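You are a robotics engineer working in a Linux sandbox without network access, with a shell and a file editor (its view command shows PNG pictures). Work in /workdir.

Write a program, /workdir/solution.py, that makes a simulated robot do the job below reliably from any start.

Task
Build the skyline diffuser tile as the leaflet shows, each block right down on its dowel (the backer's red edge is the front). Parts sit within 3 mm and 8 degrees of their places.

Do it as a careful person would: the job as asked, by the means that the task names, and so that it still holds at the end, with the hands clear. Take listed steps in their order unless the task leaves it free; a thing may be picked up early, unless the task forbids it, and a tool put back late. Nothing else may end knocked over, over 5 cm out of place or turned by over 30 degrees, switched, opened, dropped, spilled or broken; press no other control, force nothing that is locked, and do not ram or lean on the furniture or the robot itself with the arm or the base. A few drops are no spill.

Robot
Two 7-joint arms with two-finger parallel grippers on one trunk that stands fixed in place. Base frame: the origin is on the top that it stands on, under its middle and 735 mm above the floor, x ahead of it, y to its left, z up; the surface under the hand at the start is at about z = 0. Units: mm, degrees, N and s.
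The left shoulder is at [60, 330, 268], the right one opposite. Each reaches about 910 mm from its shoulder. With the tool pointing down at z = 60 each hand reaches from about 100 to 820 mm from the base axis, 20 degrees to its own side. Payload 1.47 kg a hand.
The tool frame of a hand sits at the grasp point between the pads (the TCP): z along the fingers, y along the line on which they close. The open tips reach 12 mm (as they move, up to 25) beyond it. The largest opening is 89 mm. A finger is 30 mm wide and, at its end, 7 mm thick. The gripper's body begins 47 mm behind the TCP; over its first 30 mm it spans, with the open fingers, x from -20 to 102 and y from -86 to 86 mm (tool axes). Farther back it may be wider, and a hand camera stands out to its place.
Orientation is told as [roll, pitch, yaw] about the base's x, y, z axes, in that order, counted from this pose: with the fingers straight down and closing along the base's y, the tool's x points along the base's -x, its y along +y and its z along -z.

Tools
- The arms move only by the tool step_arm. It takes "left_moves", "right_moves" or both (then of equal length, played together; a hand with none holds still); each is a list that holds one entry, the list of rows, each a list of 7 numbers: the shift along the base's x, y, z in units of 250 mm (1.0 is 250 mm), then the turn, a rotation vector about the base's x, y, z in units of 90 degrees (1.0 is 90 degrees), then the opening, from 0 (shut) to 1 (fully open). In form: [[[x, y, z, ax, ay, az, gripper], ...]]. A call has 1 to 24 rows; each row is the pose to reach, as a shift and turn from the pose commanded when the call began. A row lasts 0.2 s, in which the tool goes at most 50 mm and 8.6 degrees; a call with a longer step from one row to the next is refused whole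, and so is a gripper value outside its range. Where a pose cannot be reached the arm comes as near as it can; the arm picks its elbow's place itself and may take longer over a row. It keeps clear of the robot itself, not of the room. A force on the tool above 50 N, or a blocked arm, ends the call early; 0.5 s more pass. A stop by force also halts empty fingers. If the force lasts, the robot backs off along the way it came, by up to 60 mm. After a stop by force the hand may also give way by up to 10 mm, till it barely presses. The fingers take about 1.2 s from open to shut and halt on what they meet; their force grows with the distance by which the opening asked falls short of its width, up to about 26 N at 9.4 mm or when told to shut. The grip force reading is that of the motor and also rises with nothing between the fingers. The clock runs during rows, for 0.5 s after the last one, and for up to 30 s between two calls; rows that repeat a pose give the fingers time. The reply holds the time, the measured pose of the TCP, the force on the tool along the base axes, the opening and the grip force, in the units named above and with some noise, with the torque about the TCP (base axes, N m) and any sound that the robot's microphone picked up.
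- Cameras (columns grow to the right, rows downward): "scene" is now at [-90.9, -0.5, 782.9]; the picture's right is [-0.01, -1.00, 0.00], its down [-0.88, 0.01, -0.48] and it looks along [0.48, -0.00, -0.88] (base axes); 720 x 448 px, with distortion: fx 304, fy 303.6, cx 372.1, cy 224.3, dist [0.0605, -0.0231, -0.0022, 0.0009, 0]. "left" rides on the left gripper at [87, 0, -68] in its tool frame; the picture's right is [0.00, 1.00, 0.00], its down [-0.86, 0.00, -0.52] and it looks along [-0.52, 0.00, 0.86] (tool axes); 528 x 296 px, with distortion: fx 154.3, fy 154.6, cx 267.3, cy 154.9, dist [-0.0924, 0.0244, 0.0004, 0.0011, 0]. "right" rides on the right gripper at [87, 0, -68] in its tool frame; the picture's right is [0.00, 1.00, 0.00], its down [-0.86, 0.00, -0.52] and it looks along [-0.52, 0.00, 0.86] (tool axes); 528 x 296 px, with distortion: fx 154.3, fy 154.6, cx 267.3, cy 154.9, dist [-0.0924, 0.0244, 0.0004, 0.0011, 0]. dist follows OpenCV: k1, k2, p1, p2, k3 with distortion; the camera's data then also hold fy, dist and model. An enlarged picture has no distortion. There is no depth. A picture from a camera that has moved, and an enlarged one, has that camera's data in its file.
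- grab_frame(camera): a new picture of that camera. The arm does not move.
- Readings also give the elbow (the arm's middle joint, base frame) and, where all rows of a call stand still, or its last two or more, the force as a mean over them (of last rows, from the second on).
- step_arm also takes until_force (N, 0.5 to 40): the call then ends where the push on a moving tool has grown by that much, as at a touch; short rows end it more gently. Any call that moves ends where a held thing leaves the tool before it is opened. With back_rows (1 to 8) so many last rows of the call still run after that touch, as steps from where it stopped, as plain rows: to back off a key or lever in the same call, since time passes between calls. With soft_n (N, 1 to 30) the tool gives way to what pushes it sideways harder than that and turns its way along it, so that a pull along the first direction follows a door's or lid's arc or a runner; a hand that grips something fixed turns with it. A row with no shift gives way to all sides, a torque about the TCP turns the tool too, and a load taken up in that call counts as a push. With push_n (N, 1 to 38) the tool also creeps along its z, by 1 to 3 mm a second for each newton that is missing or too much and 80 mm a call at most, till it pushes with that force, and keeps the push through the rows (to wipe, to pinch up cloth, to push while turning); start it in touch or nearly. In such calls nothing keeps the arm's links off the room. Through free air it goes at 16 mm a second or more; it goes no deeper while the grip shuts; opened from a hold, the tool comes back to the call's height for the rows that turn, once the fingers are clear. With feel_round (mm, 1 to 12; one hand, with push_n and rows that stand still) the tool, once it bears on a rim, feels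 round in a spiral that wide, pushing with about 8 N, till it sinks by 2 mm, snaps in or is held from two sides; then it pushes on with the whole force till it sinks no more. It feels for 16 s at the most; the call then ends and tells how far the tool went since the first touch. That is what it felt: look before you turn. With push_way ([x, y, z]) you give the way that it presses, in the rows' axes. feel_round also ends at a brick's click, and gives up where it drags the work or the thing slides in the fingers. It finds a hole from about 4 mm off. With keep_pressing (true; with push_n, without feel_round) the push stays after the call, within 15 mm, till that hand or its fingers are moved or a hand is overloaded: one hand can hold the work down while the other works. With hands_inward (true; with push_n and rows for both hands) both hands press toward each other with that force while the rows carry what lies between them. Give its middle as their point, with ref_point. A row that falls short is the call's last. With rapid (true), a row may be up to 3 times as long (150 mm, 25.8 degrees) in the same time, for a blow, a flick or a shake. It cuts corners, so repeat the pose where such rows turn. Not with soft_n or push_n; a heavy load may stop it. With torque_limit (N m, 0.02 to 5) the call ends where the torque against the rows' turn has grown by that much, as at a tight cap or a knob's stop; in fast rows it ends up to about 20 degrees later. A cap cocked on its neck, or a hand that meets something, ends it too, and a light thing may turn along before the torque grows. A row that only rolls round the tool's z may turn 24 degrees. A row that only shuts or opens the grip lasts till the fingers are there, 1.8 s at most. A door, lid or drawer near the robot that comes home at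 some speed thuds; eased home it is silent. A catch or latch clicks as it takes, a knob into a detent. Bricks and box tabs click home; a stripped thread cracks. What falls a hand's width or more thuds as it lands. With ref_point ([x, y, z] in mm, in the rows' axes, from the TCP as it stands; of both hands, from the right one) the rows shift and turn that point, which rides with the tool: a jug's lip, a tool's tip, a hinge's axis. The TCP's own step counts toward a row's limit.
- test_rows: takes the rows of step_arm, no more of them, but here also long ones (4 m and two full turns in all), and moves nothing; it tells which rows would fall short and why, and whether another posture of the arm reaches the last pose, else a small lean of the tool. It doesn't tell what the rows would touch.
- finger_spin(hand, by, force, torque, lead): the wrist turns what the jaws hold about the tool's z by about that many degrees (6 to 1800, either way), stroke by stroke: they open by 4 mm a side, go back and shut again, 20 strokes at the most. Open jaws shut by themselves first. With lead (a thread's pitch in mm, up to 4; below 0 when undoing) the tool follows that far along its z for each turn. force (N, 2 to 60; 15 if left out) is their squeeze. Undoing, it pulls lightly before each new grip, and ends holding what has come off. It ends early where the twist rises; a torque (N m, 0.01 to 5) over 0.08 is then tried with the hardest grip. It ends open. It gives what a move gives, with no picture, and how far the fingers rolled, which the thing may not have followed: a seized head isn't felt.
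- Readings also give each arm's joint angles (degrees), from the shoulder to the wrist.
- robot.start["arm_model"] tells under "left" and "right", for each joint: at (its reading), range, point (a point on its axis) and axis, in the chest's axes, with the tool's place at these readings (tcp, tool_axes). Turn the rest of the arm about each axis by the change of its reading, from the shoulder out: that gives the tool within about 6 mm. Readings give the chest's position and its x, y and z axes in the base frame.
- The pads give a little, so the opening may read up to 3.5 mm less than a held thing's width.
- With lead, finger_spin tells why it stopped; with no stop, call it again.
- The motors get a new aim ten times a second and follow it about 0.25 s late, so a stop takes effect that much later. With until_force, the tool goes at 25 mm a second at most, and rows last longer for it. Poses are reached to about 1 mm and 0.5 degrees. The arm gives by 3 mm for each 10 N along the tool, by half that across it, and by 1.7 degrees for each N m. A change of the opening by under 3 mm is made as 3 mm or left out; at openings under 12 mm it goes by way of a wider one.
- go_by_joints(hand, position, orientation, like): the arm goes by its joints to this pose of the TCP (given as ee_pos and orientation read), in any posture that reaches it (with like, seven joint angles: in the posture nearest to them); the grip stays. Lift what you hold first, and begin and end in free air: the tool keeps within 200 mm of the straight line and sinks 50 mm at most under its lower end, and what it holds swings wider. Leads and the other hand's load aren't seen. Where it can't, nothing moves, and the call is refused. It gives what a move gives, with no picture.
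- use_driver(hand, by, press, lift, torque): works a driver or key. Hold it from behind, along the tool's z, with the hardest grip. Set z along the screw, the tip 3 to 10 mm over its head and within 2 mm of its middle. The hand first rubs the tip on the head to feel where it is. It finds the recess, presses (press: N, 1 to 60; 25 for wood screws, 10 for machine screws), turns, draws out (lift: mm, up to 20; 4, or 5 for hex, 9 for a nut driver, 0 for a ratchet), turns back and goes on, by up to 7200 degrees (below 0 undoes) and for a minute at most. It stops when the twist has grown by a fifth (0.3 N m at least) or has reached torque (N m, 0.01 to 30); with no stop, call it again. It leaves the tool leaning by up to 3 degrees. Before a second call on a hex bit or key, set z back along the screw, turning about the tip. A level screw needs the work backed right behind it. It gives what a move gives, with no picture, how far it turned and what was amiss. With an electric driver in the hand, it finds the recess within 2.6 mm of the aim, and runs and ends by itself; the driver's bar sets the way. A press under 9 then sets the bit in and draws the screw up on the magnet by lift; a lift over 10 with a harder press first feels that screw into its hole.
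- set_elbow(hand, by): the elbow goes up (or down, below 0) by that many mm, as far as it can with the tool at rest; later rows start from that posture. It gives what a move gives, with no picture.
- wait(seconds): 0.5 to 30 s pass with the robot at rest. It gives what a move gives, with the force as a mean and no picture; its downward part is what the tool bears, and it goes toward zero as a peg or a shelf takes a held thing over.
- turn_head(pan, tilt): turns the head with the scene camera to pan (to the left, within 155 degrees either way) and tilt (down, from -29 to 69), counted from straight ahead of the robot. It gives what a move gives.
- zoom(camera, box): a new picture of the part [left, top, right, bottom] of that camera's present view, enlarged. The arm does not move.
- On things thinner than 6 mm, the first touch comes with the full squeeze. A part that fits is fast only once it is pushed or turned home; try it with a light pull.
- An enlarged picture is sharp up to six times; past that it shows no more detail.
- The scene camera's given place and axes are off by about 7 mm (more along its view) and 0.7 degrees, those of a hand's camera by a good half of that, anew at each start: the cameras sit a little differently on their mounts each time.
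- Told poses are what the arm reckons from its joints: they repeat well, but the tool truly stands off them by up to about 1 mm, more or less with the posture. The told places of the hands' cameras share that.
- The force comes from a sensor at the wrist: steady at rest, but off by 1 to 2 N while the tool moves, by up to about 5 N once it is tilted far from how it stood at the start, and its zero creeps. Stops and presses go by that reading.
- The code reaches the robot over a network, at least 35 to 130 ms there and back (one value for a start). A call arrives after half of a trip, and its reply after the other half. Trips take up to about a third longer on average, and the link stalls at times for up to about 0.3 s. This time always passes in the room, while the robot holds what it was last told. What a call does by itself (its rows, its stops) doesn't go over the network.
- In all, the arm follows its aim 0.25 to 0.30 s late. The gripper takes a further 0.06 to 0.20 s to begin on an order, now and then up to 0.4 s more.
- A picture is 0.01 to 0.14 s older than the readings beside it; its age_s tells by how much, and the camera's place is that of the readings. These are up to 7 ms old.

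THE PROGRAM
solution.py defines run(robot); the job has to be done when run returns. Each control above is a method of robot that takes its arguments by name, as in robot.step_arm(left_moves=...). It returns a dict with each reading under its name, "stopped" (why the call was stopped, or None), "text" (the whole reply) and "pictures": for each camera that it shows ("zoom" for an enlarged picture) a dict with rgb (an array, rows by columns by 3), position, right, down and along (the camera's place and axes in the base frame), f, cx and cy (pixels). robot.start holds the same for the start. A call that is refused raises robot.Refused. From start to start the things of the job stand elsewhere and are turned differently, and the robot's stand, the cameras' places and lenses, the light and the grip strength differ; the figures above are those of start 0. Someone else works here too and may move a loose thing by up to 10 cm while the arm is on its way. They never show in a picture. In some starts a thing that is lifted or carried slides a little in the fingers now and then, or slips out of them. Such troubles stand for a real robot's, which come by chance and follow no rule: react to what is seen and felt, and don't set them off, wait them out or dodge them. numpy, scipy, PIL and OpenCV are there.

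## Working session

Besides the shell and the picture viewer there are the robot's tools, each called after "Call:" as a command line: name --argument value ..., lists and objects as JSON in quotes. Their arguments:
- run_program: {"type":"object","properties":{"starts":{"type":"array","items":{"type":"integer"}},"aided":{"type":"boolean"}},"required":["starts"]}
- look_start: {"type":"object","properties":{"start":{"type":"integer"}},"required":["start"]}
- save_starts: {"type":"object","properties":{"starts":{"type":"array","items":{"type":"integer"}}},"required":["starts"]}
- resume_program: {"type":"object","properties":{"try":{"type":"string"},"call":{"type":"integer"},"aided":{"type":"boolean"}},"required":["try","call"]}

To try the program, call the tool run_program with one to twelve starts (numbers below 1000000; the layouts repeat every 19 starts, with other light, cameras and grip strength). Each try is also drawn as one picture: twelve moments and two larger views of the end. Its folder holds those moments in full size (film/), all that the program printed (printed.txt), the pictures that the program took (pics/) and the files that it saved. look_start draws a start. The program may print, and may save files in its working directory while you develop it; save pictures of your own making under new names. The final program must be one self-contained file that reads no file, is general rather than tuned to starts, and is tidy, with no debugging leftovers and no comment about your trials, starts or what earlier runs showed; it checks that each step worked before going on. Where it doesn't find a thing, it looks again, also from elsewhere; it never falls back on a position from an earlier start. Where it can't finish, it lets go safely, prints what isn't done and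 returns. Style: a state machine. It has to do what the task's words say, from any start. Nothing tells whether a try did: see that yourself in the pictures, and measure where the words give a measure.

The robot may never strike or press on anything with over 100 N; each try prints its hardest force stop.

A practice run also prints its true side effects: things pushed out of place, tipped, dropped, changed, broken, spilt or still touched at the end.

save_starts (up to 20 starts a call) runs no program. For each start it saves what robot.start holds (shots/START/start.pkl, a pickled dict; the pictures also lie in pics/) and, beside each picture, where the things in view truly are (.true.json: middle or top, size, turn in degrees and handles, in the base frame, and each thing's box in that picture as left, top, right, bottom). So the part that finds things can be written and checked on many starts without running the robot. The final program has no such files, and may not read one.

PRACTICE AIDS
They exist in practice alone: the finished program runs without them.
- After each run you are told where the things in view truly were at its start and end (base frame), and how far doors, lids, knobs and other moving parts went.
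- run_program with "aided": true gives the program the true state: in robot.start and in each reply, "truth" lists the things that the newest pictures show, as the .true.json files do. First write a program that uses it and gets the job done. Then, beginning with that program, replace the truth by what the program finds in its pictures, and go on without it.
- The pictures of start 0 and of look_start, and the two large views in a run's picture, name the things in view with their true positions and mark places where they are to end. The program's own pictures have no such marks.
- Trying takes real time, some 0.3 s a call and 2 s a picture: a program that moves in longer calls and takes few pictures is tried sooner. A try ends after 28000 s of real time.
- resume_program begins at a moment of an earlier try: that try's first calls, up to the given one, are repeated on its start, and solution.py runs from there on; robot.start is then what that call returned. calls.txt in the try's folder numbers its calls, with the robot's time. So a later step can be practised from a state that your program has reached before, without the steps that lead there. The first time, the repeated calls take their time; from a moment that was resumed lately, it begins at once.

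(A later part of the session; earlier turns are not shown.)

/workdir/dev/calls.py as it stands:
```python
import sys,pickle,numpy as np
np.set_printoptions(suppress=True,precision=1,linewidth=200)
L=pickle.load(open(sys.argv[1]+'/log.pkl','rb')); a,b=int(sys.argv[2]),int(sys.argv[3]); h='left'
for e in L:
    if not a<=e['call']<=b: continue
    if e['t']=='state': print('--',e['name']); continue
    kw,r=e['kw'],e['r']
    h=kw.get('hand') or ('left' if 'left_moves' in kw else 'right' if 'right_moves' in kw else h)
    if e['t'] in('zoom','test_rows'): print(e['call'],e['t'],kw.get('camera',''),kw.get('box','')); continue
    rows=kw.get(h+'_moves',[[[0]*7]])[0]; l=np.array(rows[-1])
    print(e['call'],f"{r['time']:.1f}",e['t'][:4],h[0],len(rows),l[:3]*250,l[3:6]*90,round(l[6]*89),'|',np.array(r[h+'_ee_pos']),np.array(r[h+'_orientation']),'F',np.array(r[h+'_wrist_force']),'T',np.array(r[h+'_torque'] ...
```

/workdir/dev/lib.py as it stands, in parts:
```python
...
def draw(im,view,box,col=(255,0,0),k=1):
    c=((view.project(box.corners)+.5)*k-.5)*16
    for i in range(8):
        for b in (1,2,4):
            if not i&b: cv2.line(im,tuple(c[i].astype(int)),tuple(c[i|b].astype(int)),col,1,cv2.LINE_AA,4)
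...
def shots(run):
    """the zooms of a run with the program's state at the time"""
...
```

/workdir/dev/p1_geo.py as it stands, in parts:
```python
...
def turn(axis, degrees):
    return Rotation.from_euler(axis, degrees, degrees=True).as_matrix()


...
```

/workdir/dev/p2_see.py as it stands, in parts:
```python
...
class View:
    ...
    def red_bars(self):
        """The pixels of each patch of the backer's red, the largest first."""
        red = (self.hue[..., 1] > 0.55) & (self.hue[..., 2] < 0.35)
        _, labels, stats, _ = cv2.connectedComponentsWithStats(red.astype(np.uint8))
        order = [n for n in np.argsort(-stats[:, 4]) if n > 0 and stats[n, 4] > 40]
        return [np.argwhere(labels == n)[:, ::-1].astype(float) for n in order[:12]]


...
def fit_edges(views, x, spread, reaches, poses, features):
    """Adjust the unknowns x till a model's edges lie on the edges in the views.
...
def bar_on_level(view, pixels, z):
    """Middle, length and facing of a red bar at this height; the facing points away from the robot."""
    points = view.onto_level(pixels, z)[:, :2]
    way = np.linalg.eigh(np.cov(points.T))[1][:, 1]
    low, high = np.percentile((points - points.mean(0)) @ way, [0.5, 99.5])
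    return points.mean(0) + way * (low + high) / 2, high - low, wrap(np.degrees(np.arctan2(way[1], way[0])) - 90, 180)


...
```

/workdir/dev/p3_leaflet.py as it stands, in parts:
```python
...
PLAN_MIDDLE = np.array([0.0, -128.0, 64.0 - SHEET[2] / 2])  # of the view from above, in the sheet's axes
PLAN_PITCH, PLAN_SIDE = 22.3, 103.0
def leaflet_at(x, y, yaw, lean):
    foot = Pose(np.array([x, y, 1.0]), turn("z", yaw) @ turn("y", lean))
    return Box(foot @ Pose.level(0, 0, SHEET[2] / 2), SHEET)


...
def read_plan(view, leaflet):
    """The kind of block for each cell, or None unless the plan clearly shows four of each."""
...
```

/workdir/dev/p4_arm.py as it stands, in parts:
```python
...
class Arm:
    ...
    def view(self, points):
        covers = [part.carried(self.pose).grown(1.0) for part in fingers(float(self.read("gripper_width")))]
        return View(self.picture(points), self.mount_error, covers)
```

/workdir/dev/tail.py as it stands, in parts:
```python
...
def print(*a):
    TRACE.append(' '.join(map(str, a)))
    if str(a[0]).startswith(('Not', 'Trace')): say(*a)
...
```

Call:
run_program --starts '[38,40,47,67,50,51]' --aided true

```text
start 38: the program ran to its end; ended at 358 s after 236 calls; force stops 10, the hardest at 71 N; side effects: tile grey3 is still touched; tile beige3 is still touched; picture: runs/013_start38/film.png
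truly, at the start (base frame, mm): three-inch tile block middle [357.0, 267.0, 38.0], turned -100.0 degrees; one-inch tile block middle [265.0, 200.0, 13.0], turned -128.0 degrees; four-inch tile block middle [463.0, 235.0, 51.0], turned -110.0 degrees; two-inch tile block middle [245.0, 271.0, 25.0], turned -97.0 degrees; four-inch tile block middle [377.0, -244.0, 51.0], turned -75.0 degrees; two-inch tile block middle [235.0, -245.0, 25.0], turned -67.0 degrees; three-inch tile block middle [305.0, -243.0, 38.0], turned -93.0 degrees; one-inch tile block middle [162.0, -78.0, 13.0], turned -114.0 degrees; one-inch tile block middle [362.0, 203.0, 13.0], turned -86.0 degrees; three-inch tile block middle [289.0, 336.0, 38.0], turned -125.0 degrees; two-inch tile block middle [426.0, 173.0, 25.0], turned -88.0 degrees; four-inch tile block middle [475.0, 319.0, 51.0], turned -76.0 degrees; two-inch tile block middle [427.0, -175.0, 25.0], turned -103.0 degrees; four-inch tile block middle [414.0, -340.0, 51.0], turned 19.0 degrees; one-inch tile block middle [225.0, -135.0, 13.0], turned -75.0 degrees; three-inch tile block middle [301.0, -329.0, 38.0], turned -130.0 degrees
truly, at the end (base frame, mm): three-inch tile block middle [357.0, 267.0, 38.0], turned -100.0 degrees; one-inch tile block middle [326.0, 72.0, 25.0], turned -97.0 degrees; four-inch tile block middle [463.0, 235.0, 51.0], turned -110.0 degrees; two-inch tile block middle [245.0, 271.0, 25.0], turned -97.0 degrees; four-inch tile block middle [377.0, -244.0, 51.0], turned -75.0 degrees; two-inch tile block middle [235.0, -245.0, 25.0], turned -67.0 degrees; three-inch tile block middle [305.0, -243.0, 38.0], turned -93.0 degrees; one-inch tile block middle [279.0, -2.0, 25.0], turned -97.0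 degrees; one-inch tile block middle [362.0, 203.0, 13.0], turned -86.0 degrees; three-inch tile block middle [289.0, 336.0, 38.0], turned -125.0 degrees; two-inch tile block middle [475.0, 310.0, 132.0], turned 91.0 degrees; four-inch tile block middle [482.0, 323.0, 51.0], turned -80.0 degrees; two-inch tile block middle [427.0, -175.0, 25.0], turned -103.0 degrees; four-inch tile block middle [414.0, -340.0, 51.0], turned 19.0 degrees; one-inch tile block middle [351.0, -49.0, 25.0], turned -96.0 degrees; three-inch tile block middle [301.0, -329.0, 38.0], turned -130.0 degrees
Not finished: a block does not go down on its dowel
placed 3 real 325

start 40: the program ran to its end; ended at 607 s after 379 calls; force stops 0; side effects: none; picture: runs/013_start40/film.png
truly, at the start (base frame, mm): three-inch tile block middle [371.0, 248.0, 38.0], turned -74.0 degrees; one-inch tile block middle [246.0, 216.0, 13.0], turned -92.0 degrees; four-inch tile block middle [515.0, 168.0, 51.0], turned -100.0 degrees; two-inch tile block middle [285.0, 280.0, 25.0], turned -120.0 degrees; four-inch tile block middle [399.0, -262.0, 51.0], turned -100.0 degrees; two-inch tile block middle [205.0, -223.0, 25.0], turned -91.0 degrees; three-inch tile block middle [301.0, -253.0, 38.0], turned -35.0 degrees; one-inch tile block middle [184.0, -101.0, 13.0], turned -131.0 degrees; one-inch tile block middle [357.0, 166.0, 13.0], turned -129.0 degrees; three-inch tile block middle [355.0, 345.0, 38.0], turned 141.0 degrees; two-inch tile block middle [427.0, 170.0, 25.0], turned -92.0 degrees; four-inch tile block middle [454.0, 236.0, 51.0], turned 152.0 degrees; two-inch tile block middle [421.0, -164.0, 25.0], turned -126.0 degrees; four-inch tile block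 middle [475.0, -355.0, 51.0], turned -113.0 degrees; one-inch tile block middle [325.0, -157.0, 13.0], turned -83.0 degrees; three-inch tile block middle [223.0, -304.0, 38.0], turned -69.0 degrees
truly, at the end (base frame, mm): three-inch tile block middle [356.0, 232.0, 19.0], turned -167.0 degrees; one-inch tile block middle [326.0, 71.0, 25.0], turned -102.0 degrees; four-inch tile block middle [515.0, 168.0, 51.0], turned -100.0 degrees; two-inch tile block middle [287.0, 76.0, 37.0], turned -100.0 degrees; four-inch tile block middle [399.0, -262.0, 51.0], turned -100.0 degrees; two-inch tile block middle [318.0, -7.0, 37.0], turned -97.0 degrees; three-inch tile block middle [275.0, -41.0, 50.0], turned -7.0 degrees; one-inch tile block middle [279.0, -2.0, 25.0], turned -96.0 degrees; one-inch tile block middle [399.0, 23.0, 25.0], turned -97.0 degrees; three-inch tile block middle [403.0, 62.0, 50.0], turned 174.0 degrees; two-inch tile block middle [360.0, 28.0, 37.0], turned -96.0 degrees; four-inch tile block middle [471.0, 284.0, 51.0], turned -180.0 degrees; two-inch tile block middle [391.0, -54.0, 37.0], turned -97.0 degrees; four-inch tile block middle [475.0, -355.0, 51.0], turned -113.0 degrees; one-inch tile block middle [352.0, -49.0, 25.0], turned -97.0 degrees; three-inch tile block middle [172.0, -378.0, 19.0], turned -21.0 degrees
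Not finished: a orange three-inch block is out of the hands' reach
placed 10 real 590

start 47: the program ran to its end; ended at 38 s after 27 calls; force stops 0; side effects: none; picture: runs/013_start47/film.png
truly, at the start (base frame, mm): three-inch tile block middle [256.0, 265.0, 38.0], turned -101.0 degrees; one-inch tile block middle [156.0, 226.0, 13.0], turned -91.0 degrees; four-inch tile block middle [334.0, 253.0, 51.0], turned -98.0 degrees; two-inch tile block middle [122.0, 167.0, 25.0], turned -97.0 degrees; four-inch tile block middle [301.0, -259.0, 51.0], turned -108.0 degrees; two-inch tile block middle [22.0, -185.0, 25.0], turned -100.0 degrees; three-inch tile block middle [216.0, -251.0, 38.0], turned -94.0 degrees; one-inch tile block middle [67.0, -95.0, 13.0], turned -83.0 degrees; one-inch tile block middle [294.0, 167.0, 13.0], turned -96.0 degrees; three-inch tile block middle [337.0, 315.0, 38.0], turned -99.0 degrees; two-inch tile block middle [354.0, 164.0, 25.0], turned -86.0 degrees; four-inch tile block middle [458.0, 235.0, 51.0], turned -69.0 degrees; two-inch tile block middle [330.0, -175.0, 25.0], turned -93.0 degrees; four-inch tile block middle [326.0, -325.0, 51.0], turned -104.0 degrees; one-inch tile block middle [170.0, -175.0, 13.0], turned -96.0 degrees; three-inch tile block middle [245.0, -342.0, 38.0], turned -102.0 degrees
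truly, at the end (base frame, mm): three-inch tile block middle [256.0, 265.0, 38.0], turned -101.0 degrees; one-inch tile block middle [156.0, 226.0, 13.0], turned -91.0 degrees; four-inch tile block middle [334.0, 253.0, 51.0], turned -98.0 degrees; two-inch tile block middle [122.0, 167.0, 25.0], turned -97.0 degrees; four-inch tile block middle [301.0, -259.0, 51.0], turned -108.0 degrees; two-inch tile block middle [22.0, -185.0, 25.0], turned -100.0 degrees; three-inch tile block middle [216.0, -251.0, 38.0], turned -94.0 degrees; one-inch tile block middle [67.0, -95.0, 13.0], turned -83.0 degrees; one-inch tile block middle [294.0, 167.0, 13.0], turned -96.0 degrees; three-inch tile block middle [337.0, 315.0, 38.0], turned -99.0 degrees; two-inch tile block middle [354.0, 164.0, 25.0], turned -86.0 degrees; four-inch tile block middle [458.0, 235.0, 51.0], turned -69.0 degrees; two-inch tile block middle [330.0, -175.0, 25.0], turned -93.0 degrees; four-inch tile block middle [326.0, -325.0, 51.0], turned -104.0 degrees; one-inch tile block middle [170.0, -175.0, 13.0], turned -96.0 degrees; three-inch tile block middle [245.0, -342.0, 38.0], turned -102.0 degrees
Not finished: the leaflet could not be read
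placed 0 real 26

start 67: the program ran to its end; ended at 229 s after 141 calls; force stops 0; side effects: none; picture: runs/013_start67/film.png
truly, at the start (base frame, mm): three-inch tile block middle [357.0, 169.0, 38.0], turned -87.0 degrees; one-inch tile block middle [271.0, 84.0, 13.0], turned -107.0 degrees; four-inch tile block middle [445.0, 170.0, 51.0], turned -95.0 degrees; two-inch tile block middle [166.0, 40.0, 25.0], turned -104.0 degrees; four-inch tile block middle [427.0, -339.0, 51.0], turned -108.0 degrees; two-inch tile block middle [115.0, -241.0, 25.0], turned -74.0 degrees; three-inch tile block middle [316.0, -339.0, 38.0], turned 34.0 degrees; one-inch tile block middle [126.0, -177.0, 13.0], turned -81.0 degrees; one-inch tile block middle [378.0, 98.0, 13.0], turned -137.0 degrees; three-inch tile block middle [324.0, 280.0, 38.0], turned -88.0 degrees; two-inch tile block middle [447.0, 78.0, 25.0], turned -111.0 degrees; four-inch tile block middle [457.0, 269.0, 51.0], turned -136.0 degrees; two-inch tile block middle [453.0, -231.0, 25.0], turned -117.0 degrees; four-inch tile block middle [382.0, -466.0, 51.0], turned -99.0 degrees; one-inch tile block middle [386.0, -273.0, 13.0], turned -69.0 degrees; three-inch tile block middle [301.0, -420.0, 38.0], turned -96.0 degrees
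truly, at the end (base frame, mm): three-inch tile block middle [357.0, 169.0, 38.0], turned -87.0 degrees; one-inch tile block middle [327.0, -30.0, 25.0], turned -96.0 degrees; four-inch tile block middle [445.0, 170.0, 51.0], turned -95.0 degrees; two-inch tile block middle [166.0, 40.0, 25.0], turned -104.0 degrees; four-inch tile block middle [444.0, -414.0, 51.0], turned -90.0 degrees; two-inch tile block middle [115.0, -241.0, 25.0], turned -74.0 degrees; three-inch tile block middle [316.0, -339.0, 38.0], turned 34.0 degrees; one-inch tile block middle [279.0, -102.0, 25.0], turned -96.0 degrees; one-inch tile block middle [316.0, -196.0, 24.0], turned 28.0 degrees; three-inch tile block middle [324.0, 280.0, 38.0], turned -88.0 degrees; two-inch tile block middle [447.0, 78.0, 25.0], turned -111.0 degrees; four-inch tile block middle [457.0, 269.0, 51.0], turned -136.0 degrees; two-inch tile block middle [453.0, -231.0, 25.0], turned -117.0 degrees; four-inch tile block middle [382.0, -466.0, 51.0], turned -99.0 degrees; one-inch tile block middle [355.0, -149.0, 33.0], turned -96.0 degrees; three-inch tile block middle [301.0, -420.0, 38.0], turned -96.0 degrees
Not finished: no more brown one-inch blocks were found
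placed 3 real 193

start 50: the program ran to its end; ended at 38 s after 27 calls; force stops 0; side effects: none; picture: runs/013_start50/film.png
truly, at the start (base frame, mm): three-inch tile block middle [386.0, 257.0, 38.0], turned -80.0 degrees; one-inch tile block middle [155.0, 89.0, 13.0], turned -79.0 degrees; four-inch tile block middle [561.0, 177.0, 51.0], turned -102.0 degrees; two-inch tile block middle [219.0, 278.0, 25.0], turned -121.0 degrees; four-inch tile block middle [434.0, -235.0, 51.0], turned -95.0 degrees; two-inch tile block middle [194.0, -266.0, 25.0], turned -99.0 degrees; three-inch tile block middle [377.0, -244.0, 38.0], turned -92.0 degrees; one-inch tile block middle [219.0, -149.0, 13.0], turned -99.0 degrees; one-inch tile block middle [291.0, 155.0, 13.0], turned -100.0 degrees; three-inch tile block middle [399.0, 329.0, 38.0], turned -103.0 degrees; two-inch tile block middle [462.0, 195.0, 25.0], turned -95.0 degrees; four-inch tile block middle [463.0, 267.0, 51.0], turned -97.0 degrees; two-inch tile block middle [398.0, -161.0, 25.0], turned -140.0 degrees; four-inch tile block middle [378.0, -315.0, 51.0], turned 36.0 degrees; one-inch tile block middle [315.0, -200.0, 13.0], turned -73.0 degrees; three-inch tile block middle [219.0, -327.0, 38.0], turned -108.0 degrees
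truly, at the end (base frame, mm): three-inch tile block middle [386.0, 257.0, 38.0], turned -80.0 degrees; one-inch tile block middle [155.0, 89.0, 13.0], turned -79.0 degrees; four-inch tile block middle [561.0, 177.0, 51.0], turned -102.0 degrees; two-inch tile block middle [219.0, 278.0, 25.0], turned -121.0 degrees; four-inch tile block middle [434.0, -235.0, 51.0], turned -95.0 degrees; two-inch tile block middle [194.0, -266.0, 25.0], turned -99.0 degrees; three-inch tile block middle [377.0, -244.0, 38.0], turned -92.0 degrees; one-inch tile block middle [219.0, -149.0, 13.0], turned -99.0 degrees; one-inch tile block middle [291.0, 155.0, 13.0], turned -100.0 degrees; three-inch tile block middle [399.0, 329.0, 38.0], turned -103.0 degrees; two-inch tile block middle [462.0, 195.0, 25.0], turned -95.0 degrees; four-inch tile block middle [463.0, 267.0, 51.0], turned -97.0 degrees; two-inch tile block middle [398.0, -161.0, 25.0], turned -140.0 degrees; four-inch tile block middle [378.0, -315.0, 51.0], turned 36.0 degrees; one-inch tile block middle [315.0, -200.0, 13.0], turned -73.0 degrees; three-inch tile block middle [219.0, -327.0, 38.0], turned -108.0 degrees
Not finished: the leaflet could not be read
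placed 0 real 26

start 51: the program ran to its end; ended at 533 s after 324 calls; force stops 0; side effects: none; picture: runs/013_start51/film.png
truly, at the start (base frame, mm): three-inch tile block middle [376.0, 279.0, 38.0], turned -79.0 degrees; one-inch tile block middle [282.0, 219.0, 13.0], turned -132.0 degrees; four-inch tile block middle [462.0, 237.0, 51.0], turned 16.0 degrees; two-inch tile block middle [217.0, 199.0, 25.0], turned -96.0 degrees; four-inch tile block middle [450.0, -247.0, 51.0], turned -84.0 degrees; two-inch tile block middle [152.0, -245.0, 25.0], turned -100.0 degrees; three-inch tile block middle [381.0, -251.0, 38.0], turned -72.0 degrees; one-inch tile block middle [160.0, -49.0, 13.0], turned -110.0 degrees; one-inch tile block middle [346.0, 181.0, 13.0], turned 84.0 degrees; three-inch tile block middle [477.0, 312.0, 38.0], turned -79.0 degrees; two-inch tile block middle [416.0, 153.0, 25.0], turned -87.0 degrees; four-inch tile block middle [560.0, 194.0, 51.0], turned -131.0 degrees; two-inch tile block middle [382.0, -183.0, 25.0], turned -81.0 degrees; four-inch tile block middle [472.0, -337.0, 51.0], turned -68.0 degrees; one-inch tile block middle [241.0, -182.0, 13.0], turned -100.0 degrees; three-inch tile block middle [298.0, -256.0, 38.0], turned -125.0 degrees
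truly, at the end (base frame, mm): three-inch tile block middle [405.0, 61.0, 50.0], turned -97.0 degrees; one-inch tile block middle [400.0, 22.0, 25.0], turned -96.0 degrees; four-inch tile block middle [366.0, 66.0, 63.0], turned -7.0 degrees; two-inch tile block middle [288.0, 74.0, 37.0], turned -96.0 degrees; four-inch tile block middle [396.0, -16.0, 63.0], turned -96.0 degrees; two-inch tile block middle [317.0, -8.0, 37.0], turned -6.0 degrees; three-inch tile block middle [274.0, -42.0, 50.0], turned -96.0 degrees; one-inch tile block middle [279.0, -3.0, 25.0], turned -97.0 degrees; one-inch tile block middle [327.0, 70.0, 25.0], turned 84.0 degrees; three-inch tile block middle [323.0, 31.0, 50.0], turned -97.0 degrees; two-inch tile block middle [361.0, 27.0, 37.0], turned -96.0 degrees; four-inch tile block middle [284.0, 35.0, 63.0], turned 173.0 degrees; two-inch tile block middle [391.0, -55.0, 37.0], turned -96.0 degrees; four-inch tile block middle [313.0, -46.0, 63.0], turned -96.0 degrees; one-inch tile block middle [352.0, -50.0, 25.0], turned -97.0 degrees; three-inch tile block middle [357.0, -12.0, 50.0], turned -96.0 degrees
placed 16 real 440
```

```bash
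cd /workdir; cut -c1-260 runs/013_start38/trace.txt | head -60
```

```text
3 t4 cpu0.1 find_tile->CALIBRATE OBPGPGOBBOGPGPBO [563.2 -40.6 124.9]
26 t36 cpu0.5 calibrate->SURVEY [339.   10.5] -6.75 [  5.   -2.3 -12.8   0.4   0.4  -0. ] [338.6  10.3] -6.62 [ 1.7 -2.8 -2.7  0.1  0.2  0.3]
28 t36 cpu1.5 survey->CHOOSE  miss[0, 0, 0, 1]
28 t36 cpu0.4 choose->APPROACH left k0 [152.3 -71.7  12.7] up1.0 tilt0 g1.4 c3.5 -> (3, 2)
30 t41 cpu0.3 approach->GRIP left k0 [161.8 -78.1  12.7] up1.0 tilt0 g1.4 c3.6 -> (3, 2) miss[0, 0, 0, 1]
40 t57 cpu0.0 aim->LOWER held [ 1.2 -0.2  0.1] [ 0.  -0.1  0. ] ['s0.86', 'tile[ 1.3 -0.2] -0.03 s1.00']
41 t60 cpu0.0 lower->RELEASE off [-0.4 -0.2  0.1] rot[ 0.  -0.  -0.2] []
44 t64 cpu0.5 choose->APPROACH right k0 [ 225.3 -135.7   12.7] up1.0 tilt0 g1.4 c4.8 -> (1, 3)
47 t70 cpu0.4 approach->GRIP right k0 [ 224.8 -135.    12.7] up1.0 tilt0 g1.4 c4.8 -> (1, 3) miss[0, 0, 0, 1]
57 t86 cpu0.0 aim->LOWER held [ 1.1 -0.1  0.1] [0.  0.1 0. ] ['s0.68', 'tile[-0.3 -0. ] 0.00 s1.00']
59 t90 cpu0.0 lower->RELEASE off [-0.   0.2  0.1] rot[ 0.1 -0.   0. ] ['[ 0.3  0.2 11.4]>[-0.   0.2  0.1] F[0.7 0.7 7.7] c[-17.5 -18.8]']
62 t95 cpu0.4 choose->APPROACH right k0 [253.9 200.7  12.7] up1.0 tilt0 g2.4 c8.6 -> (2, 0)
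64 t98 cpu0.5 approach->GRIP right k0 [264.6 200.3  12.7] up1.0 tilt0 g2.4 c8.5 -> (2, 0) miss[0, 0, 0, 1]
74 t114 cpu0.0 aim->LOWER held [ 0.9 -0.1 -0.2] [-0.  -0.2  0. ] ['s0.54', 'tile[-0.7  0.2] -0.02 s0.82']
76 t118 cpu0.0 lower->RELEASE off [-0.  -0.5  0.1] rot[ 0.   0.1 -0.2] ['[-0.  -0.3 11.9]>[-0.  -0.5  0.1] F[1.3 0.2 6.7] c[-24.4 -10.2]']
79 t123 cpu0.4 choose->APPROACH left k1 [411.1 173.6  25.4] up1.0 tilt0 g1.4 c2.2 -> [470.  310.3  25.4]
82 t129 cpu0.5 approach->GRIP left k1 [426.2 172.9  25.4] up1.0 tilt0 g0.0 c2.7 -> [470.  310.3  25.4] miss[0, 0, 0, 1]
   STOP step_arm stopped in row 4 (left hand): the force on the tool passed its limit at 50 N (the readings are from after the stop); the commanded pose is now the measured one
   STOP step_arm stopped in row 3 (left hand): the force on the tool passed its limit at 50 N (the readings are from after the stop); the commanded pose is now the measured one
93 t150 cpu0.0 aim->LOWER held [-1.   0.1 -0.1] [ 0.  0. -0.] ['s0.50']
126 t198 cpu0.1 lower->AIM off [-1.4  3.9 81. ] rot[0.2 0.7 0.1] ['[ 8.   1.6 71.9]>[ 8.2  1.5 71.5] F[0.6 0.  7.3] c[-22.3   9.6]', '[ 7.9  1.5 71.5]>[ 8.5  1.6 71.4] F[-1.2  0.2  7.6] c[21.8 -4.1]', '[ 5.7  1.5 71.6]>[ 6.6  1.4 71.6] F[-1.4  0.2  8. ] c[ 9.6
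   STOP step_arm stopped in row 3 (left hand): the force on the tool passed its limit at 51 N (the readings are from after the stop); the commanded pose is now the measured one
   STOP step_arm stopped in row 3 (left hand): the force on the tool passed its limit at 54 N (the readings are from after the stop); the commanded pose is now the measured one
   STOP step_arm stopped in row 3 (left hand): the force on the tool passed its limit at 54 N (the readings are from after the stop); the commanded pose is now the measured one
130 t202 cpu0.0 aim->LOWER held [-1.8  0.  -0.1] [ 0. -0. -0.] ['s0.33']
163 t253 cpu0.1 lower->AIM off [12.5  2.6 76.7] rot[-0.1 -5.3  0.5] ['[20.7  0.4 67.8]>[20.9  0.2 67.6] F[-0.1  0.2  4.1] c[ 8.7 -2.8]', '[19.4  0.8 68.2]>[20.9  0.9 67.8] F[-0.4  0.1  7.2] c[ 7.3 -7.7]', '[18.2  1.5 68.2]>[20.4  2.3 67.8] F[-0.4  0.1  7.3] c[
   STOP step_arm stopped in row 3 (left hand): the force on the tool passed its limit at 57 N (the readings are from after the stop); the commanded pose is now the measured one
   STOP step_arm stopped in row 3 (left hand): the force on the tool passed its limit at 68 N (the readings are from after the stop); the commanded pose is now the measured one
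   STOP step_arm stopped in row 3 (left hand): the force on the tool passed its limit at 57 N (the readings are from after the stop); the commanded pose is now the measured one
167 t256 cpu0.0 aim->LOWER held [ 1.1  0.  -0.1] [-0.  0. -0.] ['s0.21']
200 t306 cpu0.1 lower->AIM off [ 4.8 -2.5 80.2] rot[ 1.  -1.9  0.5] ['[11.4 -0.8 71.5]>[11.1 -1.  71.2] F[-0.5  0.1  4.8] c[5.7 9.3]', '[ 9.7 -2.1 71.3]>[10.6 -1.9 71.1] F[-1.5  0.1  8.3] c[5.2 6.6]', '[ 8.1 -3.1 71.5]>[ 9.9 -2.8 70.9] F[-0.6 -0.1  7. ] c[20.5
   STOP step_arm stopped in row 2 (left hand): the force on the tool passed its limit at 71 N (the readings are from after the stop); the commanded pose is now the measured one
   STOP step_arm stopped in row 3 (left hand): the force on the tool passed its limit at 53 N (the readings are from after the stop); the commanded pose is now the measured one
204 t310 cpu0.0 aim->LOWER held [-1.6 -0.  -0.1] [ 0. -0.  0.] ['s0.21']
236 t358 cpu0.1 lower->GIVE_UP off [10.6  0.6 66.7] rot[ 0.6 -6.7  0.4] ['[18.8  1.4 67.5]>[19.1  1.1 67.2] F[-0.8  0.   7.3] c[10.3  1.4]', '[17.6  1.4 67.5]>[18.5  1.5 67.2] F[-0.2  0.5  7.4] c[11.  -6.5]', '[16.7  1.5 67.4]>[18.1  1.4 66.9] F[-0.9  0.   8.4
Not finished: a block does not go down on its dowel
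236 t358 cpu0.0 give_up->DONE 
```

```bash
cd /workdir && cut -c1-300 runs/013_start67/trace.txt | head -60; cat runs/013_start47/trace.txt runs/013_start50/trace.txt
```

```text
3 t9 cpu0.1 find_tile->CALIBRATE OBPGPGOBBOGPGPBO [ 590.4 -102.2  133.4]
26 t39 cpu0.5 calibrate->SURVEY [338.6 -89. ] -6.58 [-4.   1.3  4.2 -0.2  0.2  0.1] [339.8 -89.4] -6.64 [-1.7 -2.7  4.2 -0.3 -0.2 -0.3]
28 t39 cpu1.7 survey->CHOOSE  miss[0, 0, 0, 0]
28 t39 cpu0.7 choose->APPROACH left k0 [271.8  85.1  12.7] up1.0 tilt0 g1.4 c2.1 -> (2, 0)
30 t44 cpu0.4 approach->GRIP left k0 [271.   84.9  12.7] up1.0 tilt0 g1.4 c2.2 -> (2, 0) miss[0, 0, 0, 0]
40 t60 cpu0.0 aim->LOWER held [0.3 0.1 0.5] [ 0.  -0.2 -0. ] ['s1.00', 'tile[-0.2 -0.5] -0.06 s1.00']
41 t63 cpu0.0 lower->RELEASE off [ 0.3 -0.4  0.2] rot[-0.1  0.   0.1] []
44 t67 cpu0.7 choose->APPROACH right k0 [ 125.7 -176.2   12.7] up1.0 tilt30 g8.4 c9.7 -> (3, 2)
47 t74 cpu0.3 approach->GRIP right k0 [ 126.6 -176.4   12.7] up1.0 tilt30 g8.4 c9.7 -> (3, 2) miss[0, 0, 0, 0]
57 t90 cpu0.0 aim->LOWER held [ 0.1  0.1 -0.1] [ 0.  -0.1 -0. ] ['s0.96', 'tile[ 0.4 -0.6] 0.05 s0.96']
58 t92 cpu0.0 lower->RELEASE off [0.1 0.2 0.2] rot[-0.2  0.2  0.2] []
61 t97 cpu0.3 choose->APPROACH left k0 [377.7  98.3  12.7] up1.0 tilt30 g8.4 c11.9 -> (0, 1)
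64 t102 cpu0.5 approach->GRIP left k0 [377.4  98.   12.7] up1.0 tilt30 g8.4 c12.2 -> (0, 1) miss[0, 0, 0, 0]
71 t116 cpu0.0 carry->LOST 
72 t118 cpu0.0 lost->SURVEY 
81 t129 cpu2.9 survey->CHOOSE  miss[1, 0, 0, 0]
81 t129 cpu0.3 choose->APPROACH right k3 [ 428.1 -339.9   50.8] up1.0 tilt0 g0.0 c0.6 -> [ 445.  -414.4   50.8]
83 t135 cpu0.7 approach->GRIP right k3 [ 428.  -338.8   50.8] up1.0 tilt0 g0.0 c0.6 -> [ 445.  -414.4   50.8] miss[1, 0, 0, 0]
93 t148 cpu0.0 aim->LOWER held [-0.1 -0.1 -0.3] [0.  0.1 0. ] ['s0.89']
94 t152 cpu0.0 lower->RELEASE off [0.1 0.1 0. ] rot[-0.1 -0.   0.1] []
97 t156 cpu0.0 choose->APPROACH right k0 [ 386.9 -272.5   12.7] up1.0 tilt0 g1.4 c2.3 -> (1, 3)
99 t159 cpu0.5 approach->GRIP right k0 [ 386.6 -272.3   12.7] up1.0 tilt0 g1.4 c2.3 -> (1, 3) miss[1, 0, 0, 0]
   STOP step_arm stopped in row 8 (right hand): the held thing left the tool; the commanded pose is now the measured one
106 t172 cpu0.0 carry->LOST 
107 t173 cpu0.0 lost->SURVEY 
116 t188 cpu3.0 survey->CHOOSE  miss[1, 0, 0, 0]
116 t188 cpu0.0 choose->APPROACH right k0 [ 372.7 -240.4   12.7] up1.0 tilt0 g1.4 c2.1 -> (1, 3)
118 t192 cpu0.4 approach->GRIP right k0 [ 373.2 -239.3   12.7] up1.0 tilt0 g1.4 c2.1 -> (1, 3) miss[1, 0, 0, 0]
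128 t208 cpu0.0 aim->LOWER held [ 1.3 -0.1 -0.2] [0.  0.1 0. ] ['s0.64', 'tile[0.2 0.3] -0.02 s0.97']
138 t224 cpu0.0 lower->RELEASE off [2.2 0.8 0.3] rot[-0.9  0.4  0.1] ['[ 3.   0.5 22. ]>[ 4.9  1.6 21.8] F[-0.3  0.8  7.2] c[-17.9 -22.1]', '[ 4.2  2.3 22.1]>[ 5.1  2.4 21.3] F[-1.   0.9  7.8] c[-14.6 -19.6]', '[3.9 1.3 4.5]>[2.2 0.8 0.3] F[-1.4  0.9  7. ] c[5.8 3.9]']
141 t229 cpu0.0 choose->GIVE_UP right k0 [ 373.2 -239.3   12.7] up1.0 tilt0 g1.4 c2.1 -> (1, 3)
Not finished: no more brown one-inch blocks were found
141 t229 cpu0.0 give_up->DONE 
27 t38 cpu0.3 find_tile->GIVE_UP 
Not finished: the leaflet could not be read
27 t38 cpu0.0 give_up->DONE 
27 t38 cpu0.4 find_tile->GIVE_UP 
Not finished: the leaflet could not be read
27 t38 cpu0.0 give_up->DONE 
```

```bash
cd /workdir && python3 dev/calls.py runs/013_start67 65 73; python3 dev/calls.py runs/013_start67 100 108; grep -v "lower->RELEASE\|aim->LOWER\|approach->GRIP" runs/013_start40/trace.txt | cut -c1-200 | tail -32
```

```text
65 test_rows  
66 104.9 step l 4 [ -0.3  -0.4 -53.9] [-0. -0.  0.] 52 | [371.4  92.4 145.7] [  0.2 -29.9  43.3] F [ 0.   0.3 -0.3] T [-30.  10. -10.] w 52.0  
67 110.2 step l 23 [   0.     0.  -107.1] [0. 0. 0.] 52 | [371.7  93.2  38.6] [  0.2 -29.9  43.3] F [ 0.3  0.2 -0.2] T [ 0. 50. 20.] w 52.0  
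68 zoom left [201, 125, 330, 221]
69 111.9 step l 2 [0. 0. 0.] [0. 0. 0.] 0 | [371.6  93.1  38.7] [  0.1 -29.9  43.3] F [0.1 0.3 0.3] T [-20.  60.  10.] w 38.1  
-- carry
70 113.3 step l 4 [ 0.  0. 10.] [0. 0. 0.] 0 | [372.   93.   48.7] [  0.1 -29.9  43.3] F [ 0.   0.4 -0.4] T [-30.  20. -20.] w 38.1  
71 116.0 step l 12 [  27.4 -178.4  117.4] [-0.1  0.  40. ] 0 | [393.8 -52.6 165.8] [  0.1 -30.   75.7] F [ 0.1  1.  -0.8] T [-80.  40.   0.] w 38.1  
-- lost
72 117.6 step l 2 [0. 0. 0.] [0. 0. 0.] 45 | [394.1 -52.6 166.4] [  0.  -29.9  75.9] F [0.2 0.6 0. ] T [-60.  40.  10.] w 45.2  
-- survey
73 118.4 step l 3 [ 0.   0.  34.2] [0. 0. 0.] 45 | [394.1 -52.6 166.4] [  0.  -29.9  75.9] F [ 0.2  0.7 -0.1] T [-60.  40.  10.] w 45.2  
100 test_rows  
101 160.9 step r 4 [ -0.3   0.2 -53.9] [0.  0.  0.8] 52 | [ 387.  -272.1  146. ] [   0.    -0.3 -158.9] F [-0.1 -0.1  0.8] T [ 20. -10.  10.] w 52.0  
102 166.3 step r 24 [   0.     0.  -110.2] [0. 0. 0.] 52 | [ 386.5 -272.1   36. ] [   0.    -0.3 -158.9] F [ 0.  -0.1  0.6] T [20.  0. 20.] w 52.0  
103 zoom right [204, 134, 330, 243]
104 168.1 step r 2 [0. 0. 0.] [0. 0. 0.] 0 | [ 386.5 -272.1   36.1] [   0.    -0.3 -158.9] F [0.  0.  0.7] T [20. 10. 10.] w 38.1  
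-- carry
105 169.5 step r 4 [ 0.  0. 10.] [0. 0. 0.] 0 | [ 386.8 -272.2   45.5] [   0.    -0.3 -158.9] F [ 0.1 -0.4  0.3] T [70. 20. 10.] w 38.1  
106 171.6 step r 10 [-33.9 122.  117.9] [ -0.    0.3 -27.9] 0 | [ 362.6 -187.1  163.4] [   0.4    0.  -178.1] F [ 0.1 -0.4  0.5] T [60. 20. 10.] w 0.0 stopped in row 8 (right hand): the held thing left the tool; the comma 
-- lost
107 173.2 step r 2 [0. 0. 0.] [0. 0. 0.] 45 | [ 362.6 -186.6  163.6] [   0.3    0.  -178. ] F [ 0.3 -0.3  0.5] T [50. 40.  0.] w 45.2  
-- survey
108 174.4 step r 3 [ 0.   0.  36.6] [0. 0. 0.] 45 | [ 362.8 -187.4  200.1] [   0.3    0.  -178. ] F [-0.1  0.   0.5] T [ 10. -20.   0.] w 45.2  
3 t4 cpu0.1 find_tile->CALIBRATE OBPGPGOBBOGPGPBO [560.8 -94.1 126.6]
26 t36 cpu0.5 calibrate->SURVEY [339.2  11. ] -6.67 [-1.2 -3.2 -0.1 -0.3  0.1  0. ] [339.7  10.8] -6.59 [ 0.8 -3.4 -2.4  0.1 -0.2  0.2]
28 t36 cpu1.8 survey->CHOOSE  miss[0, 0, 0, 1]
28 t36 cpu0.5 choose->APPROACH right k0 [ 324.9 -156.7   12.7] up1.0 tilt0 g1.4 c3.1 -> (1, 3)
44 t66 cpu0.4 choose->APPROACH right k0 [246.  217.9  12.7] up1.0 tilt0 g1.4 c5.9 -> (2, 0)
60 t95 cpu0.1 choose->APPROACH left k0 [ 183.6 -100.2   12.7] up1.0 tilt0 g1.4 c4.1 -> (3, 2)
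77 t128 cpu0.0 choose->APPROACH left k0 [357.8 166.8  12.7] up1.0 tilt0 g2.4 c5.0 -> (0, 1)
93 t153 cpu0.8 choose->APPROACH right k1 [ 422.4 -163.3   25.4] up1.0 tilt0 g0.0 c0.9 -> (0, 3)
110 t182 cpu0.8 choose->APPROACH left k1 [ 204.9 -222.6   25.4] up1.0 tilt0 g0.0 c5.0 -> (2, 2)
127 t212 cpu0.6 choose->APPROACH right k1 [284.5 281.2  25.4] up1.0 tilt0 g0.0 c7.6 -> (3, 0)
144 t244 cpu0.4 choose->APPROACH right k1 [426.7 170.7  25.4] up1.0 tilt45 g9.0 c17.9 -> (1, 1)
146 t248 cpu0.5 approach->CHOOSE right k1 [426.7 170.7  25.4] up1.0 tilt45 g9.0 c17.9 -> (1, 1) miss[0, 0, 0, 1]
146 t248 cpu0.5 choose->APPROACH left k3 [454.4 236.7  50.8] up1.0 tilt0 g0.0 c0.6 -> [470.  285.8  50.8]
163 t274 cpu0.0 choose->APPROACH left k1 [426.5 170.8  25.4] up1.0 tilt0 g0.0 c0.8 -> (1, 1)
206 t340 cpu0.1 lower->AIM off [-4.9  8.3 27.8] rot[ 1.8  1.9 -0. ] ['[ 0.1 -0.1 30. ]>[ 0.4 -1.  29.6] F[-1.  -0.1  8.2] c[17.6 -6.7]', '[-1.5  1.3 29.8]>[-1.5  0.3 29.2] F[-0.5  1.2  7.7] c[21.7 -7.
243 t395 cpu0.1 lower->AIM off [-2.7  6.7 27.6] rot[2.6 2.9 0.3] ['[-1.3  1.  29.6]>[-1.  -0.1 29.4] F[-0.7  0.6  9.6] c[17.5 -5.5]', '[-2.9  2.2 18.2]>[-2.5  1.3 18. ] F[-1.1  0.7  9.2] c[1.1 1.3]', 
280 t451 cpu0.1 lower->AIM off [-3.3  0.4 13.3] rot[ 0.4 -0.2  0.5] ['[-1.6  0.5  4.1]>[-2.1  0.1  3.7] F[-0.3  1.7  9.3] c[20.  14.8]', '[-3.2  0.9  3.7]>[-3.   0.4  3.5] F[-1.6  1.4  9.6] c[15.3 -0.
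313 t501 cpu0.7 choose->APPROACH left k2 [370.3 249.1  38.1] up1.0 tilt0 g0.0 c1.2 -> (0, 0)
   STOP step_arm stopped in row 11 (left hand): the held thing left the tool; the commanded pose is now the measured one
322 t516 cpu0.0 carry->LOST 
323 t517 cpu0.0 lost->SURVEY 
326 t519 cpu2.2 survey->CHOOSE  miss[0, 0, 0, 1]
326 t519 cpu0.6 choose->APPROACH left k2 [356.4 347.6  38.1] up1.0 tilt0 g0.0 c1.8 -> (0, 0)
343 t549 cpu0.5 choose->APPROACH right k2 [ 301.  -252.9   38.1] up1.0 tilt0 g0.0 c3.5 -> (3, 3)
361 t579 cpu0.5 choose->APPROACH right k2 [ 223.4 -304.3   38.1] up1.0 tilt15 g3.0 c7.7 -> (1, 2)
   STOP step_arm stopped in row 6 (right hand): the held thing left the tool; the commanded pose is now the measured one
370 t593 cpu0.0 carry->LOST 
371 t595 cpu0.0 lost->SURVEY 
379 t606 cpu2.5 survey->CHOOSE  miss[0, 0, 1, 1]
379 t606 cpu0.0 choose->GIVE_UP 
Not finished: a orange three-inch block is out of the hands' reach
379 t606 cpu0.0 give_up->DONE 
```

```bash
cd /workdir && grep "aim->\|lower->" runs/013_start40/trace.txt | cut -c1-330; grep -v "approach->GRIP" runs/013_start51/trace.txt | grep -v "choose" | cut -c1-220 | awk 'length>100 || /STOP|survey|calib/'
```

```text
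40 t58 cpu0.0 aim->LOWER held [ 0.9  0.1 -0.1] [ 0.   0.2 -0. ] ['s1.00', 'tile[-0.1 -0.1] -0.03 s1.00']
41 t61 cpu0.0 lower->RELEASE off [0.5 0.6 0.2] rot[ 0.1 -0.  -0.1] []
56 t88 cpu0.0 aim->LOWER held [ 0.1 -0.2 -0.1] [-0.   0.1  0. ] ['s0.93', 'tile[ 0.2 -0. ] -0.06 s1.00']
57 t90 cpu0.0 lower->RELEASE off [ 0.1  0.2 -0.2] rot[-0.1  0.   0.1] []
73 t120 cpu0.0 aim->LOWER held [0.8 0.2 0.1] [ 0.  -0.1 -0. ] ['s0.93', 'tile[0.7 0.6] -0.01 s0.90']
74 t123 cpu0.0 lower->RELEASE off [ 0.5 -0.3  0.2] rot[-0.1  0.   0.2] []
89 t146 cpu0.0 aim->LOWER held [ 0.8  0.1 -0. ] [ 0. -0. -0.] ['s1.00', 'tile[-0.3  0.7] 0.19 s0.97']
90 t148 cpu0.0 lower->RELEASE off [ 0.  -0.6  0.2] rot[-0.1  0.   0.1] []
106 t174 cpu0.0 aim->LOWER held [0.5 0.  0. ] [ 0.   0.2 -0. ] ['s1.00', 'tile[0.1 0.4] 0.02 s0.98']
107 t177 cpu0.0 lower->RELEASE off [-0.   0.3  0.4] rot[-0.1  0.2 -0.2] []
123 t204 cpu0.1 aim->LOWER held [0.8 0.  0.1] [-0.   0.1 -0. ] ['s1.00', 'tile[0.8 0.5] 0.13 s0.94']
124 t208 cpu0.0 lower->RELEASE off [ 0.3 -0.5  0.4] rot[-0.  -0.1 -0.1] []
140 t236 cpu0.0 aim->LOWER held [ 0.6 -0.   0.2] [-0.  0.  0.] ['s0.96', 'tile[ 0.7 -0.3] 0.11 s0.89']
141 t240 cpu0.0 lower->RELEASE off [-0.1  0.   0.2] rot[-0.1  0.  -0. ] []
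159 t266 cpu0.0 aim->LOWER held [1.2 0.2 0.4] [-0.  -0.1 -0. ] ['s0.96']
160 t270 cpu0.0 lower->RELEASE off [ 0.6 -0.8  0.2] rot[-0.1  0.2 -0. ] []
175 t292 cpu0.0 aim->LOWER held [-1.8 -0.   0.2] [0.  0.2 0. ] ['s0.64', 'tile[ 0.8 -0.1] 0.14 s0.87']
206 t340 cpu0.1 lower->AIM off [-4.9  8.3 27.8] rot[ 1.8  1.9 -0. ] ['[ 0.1 -0.1 30. ]>[ 0.4 -1.  29.6] F[-1.  -0.1  8.2] c[17.6 -6.7]', '[-1.5  1.3 29.8]>[-1.5  0.3 29.2] F[-0.5  1.2  7.7] c[21.7 -7.2]', '[-3.5  1.9 28.8]>[-3.3  1.7 18.1] F[-0.6 -0.6  7.2] c[ 0.4 -9.4]', '[-4.5  2.4 18.2]>[-4.3  2.3 18.2] F[-1.8  0.2  8.8] c[ 7
210 t344 cpu0.1 aim->LOWER held [-1.7 -0.1  0.2] [0.  0.2 0. ] ['s0.61', 'tile[-0.2  0.3] 0.34 s0.79']
243 t395 cpu0.1 lower->AIM off [-2.7  6.7 27.6] rot[2.6 2.9 0.3] ['[-1.3  1.  29.6]>[-1.  -0.1 29.4] F[-0.7  0.6  9.6] c[17.5 -5.5]', '[-2.9  2.2 18.2]>[-2.5  1.3 18. ] F[-1.1  0.7  9.2] c[1.1 1.3]', '[-4.4  2.5 18.1]>[-4.3  1.9 18.2] F[-0.7  1.7  8.9] c[ 4.3 -1.4]', '[-4.8  2.9 18.2]>[-4.5  2.5 18.2] F[-1.8  0.9  9.3] c[ 6.3 -3
247 t398 cpu0.1 aim->LOWER held [-1.5 -0.   0.1] [ 0.   0.2 -0. ] ['s0.61', 'tile[-0.3  0.2] 0.33 s0.83']
280 t451 cpu0.1 lower->AIM off [-3.3  0.4 13.3] rot[ 0.4 -0.2  0.5] ['[-1.6  0.5  4.1]>[-2.1  0.1  3.7] F[-0.3  1.7  9.3] c[20.  14.8]', '[-3.2  0.9  3.7]>[-3.   0.4  3.5] F[-1.6  1.4  9.6] c[15.3 -0.6]', '[-3.3  0.7  3.7]>[-3.1  0.5  3.5] F[-2.4  3.6 10.4] c[ 17.4 -22.7]', '[-3.3  0.7  3.7]>[-3.1  0.5  3.4] F[-2.9  2.5 10.8] c[
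283 t453 cpu0.0 aim->LOWER held [-1.3 -0.   0. ] [ 0.   0.3 -0. ] ['s0.79', 'tile[-0.5  0.3] 0.36 s0.82']
310 t496 cpu0.1 lower->RELEASE off [-2.1  0.3  2.9] rot[0.4 0.4 0.3] ['[-1.4  0.1 14.6]>[-1.5 -0.   3.3] F[0.4 0.3 8.4] c[14.1 18.3]', '[-2.3  0.3  3.3]>[-2.2  0.1  3.3] F[0.1 2.  9.2] c[-15.8 -19.4]', '[-2.4  0.7  3.5]>[-2.1  0.3  3.3] F[-2.3  1.1  9.7] c[13.9 -8.2]', '[-2.4  0.5  3.4]>[-2.1  0.3  3.2] F[-2.3  2.1 10.1] c[16.4 
338 t538 cpu0.1 aim->LOWER held [ 0.5  0.1 -0. ] [ 0. -0. -0.] ['s1.00', 'tile[-0.9  0.5] 0.04 s0.76']
340 t545 cpu0.0 lower->RELEASE off [-0.2 -0.6  0.2] rot[-0.2  0.1 -0. ] []
356 t568 cpu0.0 aim->LOWER held [ 0.4 -0.2  0.3] [0.  0.2 0. ] ['s0.93', 'tile[0.6 0.4] 0.20 s0.87']
358 t575 cpu0.0 lower->RELEASE off [0.  0.1 0.3] rot[-0.1  0.1 -0.1] []
26 t33 cpu0.5 calibrate->SURVEY [339.3  11.3] -6.43 [-0.2 -0.1 -1.5  0.  -0.  -0.1] [340.   10.2] -6.38 [-2.7 -1.4 -3.4  0.2  0.3 -0.1]
28 t33 cpu1.8 survey->CHOOSE  miss[0, 0, 0, 0]
40 t53 cpu0.0 aim->LOWER held [-0.5 -0.   0.4] [-0.   0.1  0. ] ['s1.00', 'tile[0.8 0.3] -0.09 s0.91']
72 t104 cpu0.0 aim->LOWER held [-0.3 -0.1  0.3] [-0.  -0.1  0. ] ['s1.00', 'tile[ 0.1 -0. ] -0.06 s0.59']
88 t129 cpu0.0 aim->LOWER held [ 0.9  0.1 -0.2] [ 0.  -0.1 -0. ] ['s1.00', 'tile[-1.  -0.1] -0.05 s0.82']
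104 t154 cpu0.0 aim->LOWER held [ 0.3  0.1 -0. ] [ 0.  0. -0.] ['s1.00', 'tile[ 0.2 -0.9] -0.16 s0.90']
121 t184 cpu0.0 aim->LOWER held [ 1.1 -0.2  0.5] [ 0.  -0.2  0.1] ['s0.75', 'tile[ 0. -0.] -0.22 s0.88']
134 t204 cpu0.2 approach->CHOOSE right k1 [218.1 198.8  25.4] up1.0 tilt0 g0.0 c4.0 -> (3, 0) miss[0, 0, 0, 0]
135 t204 cpu0.0 approach->CHOOSE right k1 [168.3 213.8  25.4] up1.0 tilt0 g0.0 c4.5 -> (3, 0) miss[0, 0, 0, 0]
147 t220 cpu0.0 aim->LOWER held [-0.3  0.2 -0.1] [-0.   0.2 -0. ] ['s0.86', 'tile[ 0.5 -1. ] -0.07 s0.90']
153 t233 cpu0.0 approach->CHOOSE left k1 [ 152.7 -243.8   25.4] up1.0 tilt15 g4.4 c9.9 -> (2, 2) miss[0, 0, 0, 0]
172 t263 cpu0.0 aim->LOWER held [ 1.6 -0.1  0. ] [-0.  0.  0.] ['s0.62', 'tile[ 1.1 -0.8] -0.25 s0.90']
178 t276 cpu0.0 lower->RELEASE off [0.5 0.5 0.1] rot[-0.1 -0.5 -0. ] ['[ 0.3 -0.  25.9]>[ 0.5  0.3 25.6] F[ 1.  -1.5  8.7] c[-13.8  -4. ]', '[0.6 0.2 3.4]>[0.5 0.5 0.1] F[-1.7 -3.9 11.6] c[25.4 16. ]']
193 t298 cpu0.1 aim->LOWER held [0.3 0.2 0.2] [-0.   0.1 -0. ] ['s1.00', 'tile[-0.1 -0.4] -0.23 s0.94']
210 t328 cpu0.0 aim->LOWER held [0.6 0.1 0.1] [-0.   0.3 -0. ] ['s0.89', 'tile[ 0.1 -1.1] -0.12 s0.88']
227 t356 cpu0.1 aim->LOWER held [0.2 0.1 0.1] [-0.   0.2 -0. ] ['s1.00', 'tile[-0.  -0.6] -0.18 s0.94']
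245 t385 cpu0.1 aim->LOWER held [-0.2 -0.2  0.4] [0.  0.1 0. ] ['s1.00', 'tile[ 0.4 -0.5] -0.12 s0.85']
262 t416 cpu0.1 aim->LOWER held [ 0.5 -0.2  0.4] [0.  0.2 0. ] ['s0.89', 'tile[ 0.2 -0.7] -0.08 s0.90']
279 t448 cpu0.1 aim->LOWER held [-0.2  0.2  0.7] [-0.   0.2 -0. ] ['s0.82', 'tile[ 0.6 -0.8] -0.15 s0.87']
285 t462 cpu0.0 lower->RELEASE off [-1.2 -0.5  0.3] rot[-0.   0.   0.2] ['[ 0.  -0.3 25.5]>[-0.2  0.2 25.1] F[-0.9 -0.6  7.2] c[21.4 -3.8]']
301 t482 cpu0.1 aim->LOWER held [-0.2  0.   0.3] [-0.   0.2 -0. ] ['s0.75', 'tile[ 0.4 -1.4] -0.17 s0.81']
318 t515 cpu0.1 aim->LOWER held [-1.2  0.   0. ] [ 0.   0.2 -0. ] ['s1.00', 'tile[ 1.2 -1.3] 0.01 s0.79']
```

```bash
cd /workdir/dev && cat mont.py; cat > u1.py <<'E'
from lib import *
ims=[]
for run in ('013_start47','013_start50'):
    S=shots(run)
    for s in S[:2]:
        v=s.view(); im=s.pic['rgb'].copy()
        print(run,s.cam,im.shape,len(v.red_bars()))
        for px in v.red_bars()[:5]:
            m,l,y=bar_on_level(v,px,13.0); print('   ',len(px),m,round(l),round(y,1))
            for end in (1,-1):
              if 0.5*PLAN_SIDE<l<1.15*PLAN_SIDE:
                foot = m + turn("z", y)[:2, :2] @ [-8.0, end * (l - PLAN_SIDE) / 2 - PLAN_MIDDLE[1]]
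                x, support = fit_edges([v], [*foot, y, 33], (10, 10, 4, 8), (8, 6, 4, 3, 2),lambda x, view: (leaflet_at(*x).pose, view.camera), leaflet_edges)
                print('       ',x,support,bool(read_plan(v,leaflet_at(*x)))); draw(im,v,leaflet_at(*x))
        ims.append(im)
h=min(i.shape[0] for i in ims)
ims=[cv2.resize(i,(700,int(700*i.shape[0]/i.shape[1]))) for i in ims]
H=max(i.shape[0] for i in ims); ims=[np.pad(i,((0,H-i.shape[0]),(0,0),(0,0))) for i in ims]
cv2.imwrite('/tmp/a.png',np.vstack([np.hstack(ims[:2]),np.hstack(ims[2:])])[...,::-1])
E
python3 u1.py
```

```text
import cv2, numpy as np
def mont(ims,cols,fn,scale=1):
    h=max(i.shape[0] for i in ims); w=max(i.shape[1] for i in ims)
    ims=[cv2.copyMakeBorder(i,0,h-i.shape[0],0,w-i.shape[1],0) for i in ims]
    while len(ims)%cols: ims.append(ims[0]*0)
    m=np.vstack([np.hstack(ims[i:i+cols]) for i in range(0,len(ims),cols)])
    if scale!=1: m=cv2.resize(m,None,fx=scale,fy=scale,interpolation=cv2.INTER_AREA if scale<1 else cv2.INTER_CUBIC)
    cv2.imwrite(fn,m[...,::-1])
013_start47 scene (450, 720, 3) 4
    1046 [140.77  13.55] 175 -6.0
    194 [436.34   9.46] 89 -22.0
        [474.66 120.43 -21.97  27.24] 0.29473684210526313 False
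        [479.43 139.11 -22.05  35.06] 0.3617021276595745 False
    72 [ 398.49 -179.29] 48 -8.4
    59 [632.63 152.92] 80 -24.3
        [670.85 262.63 -23.81  32.83] 0.4567901234567901 False
        [679.81 279.27 -24.94  23.27] 0.4567901234567901 False
013_start47 left (296, 528, 3) 2
    1882 [156.21  20.93] 174 -6.4
    64 [441.89  -4.45] 44 -23.1
013_start50 scene (450, 720, 3) 3
    1005 [254.77  16.  ] 177 -6.9
    195 [531.2  -78.07] 89 -25.2
        [573.44  31.79 -25.38  28.39] 0.44047619047619047 False
        [579.54  43.48 -25.52  29.12] 0.42857142857142855 False
    62 [747.2   49.02] 79 -27.3
        [796.11 158.45 -28.22  41.51] 0.5 False
        [799.37 166.92 -26.7   12.18] 0.5405405405405406 False
013_start50 left (296, 528, 3) 2
    1058 [256.84  21.57] 176 -6.5
    123 [532.82 -73.3 ] 83 -24.2
        [571.52  39.25 -24.19  38.23] 0.6666666666666666 False
        [577.65  55.52 -23.42  34.21] 0.625 False
```

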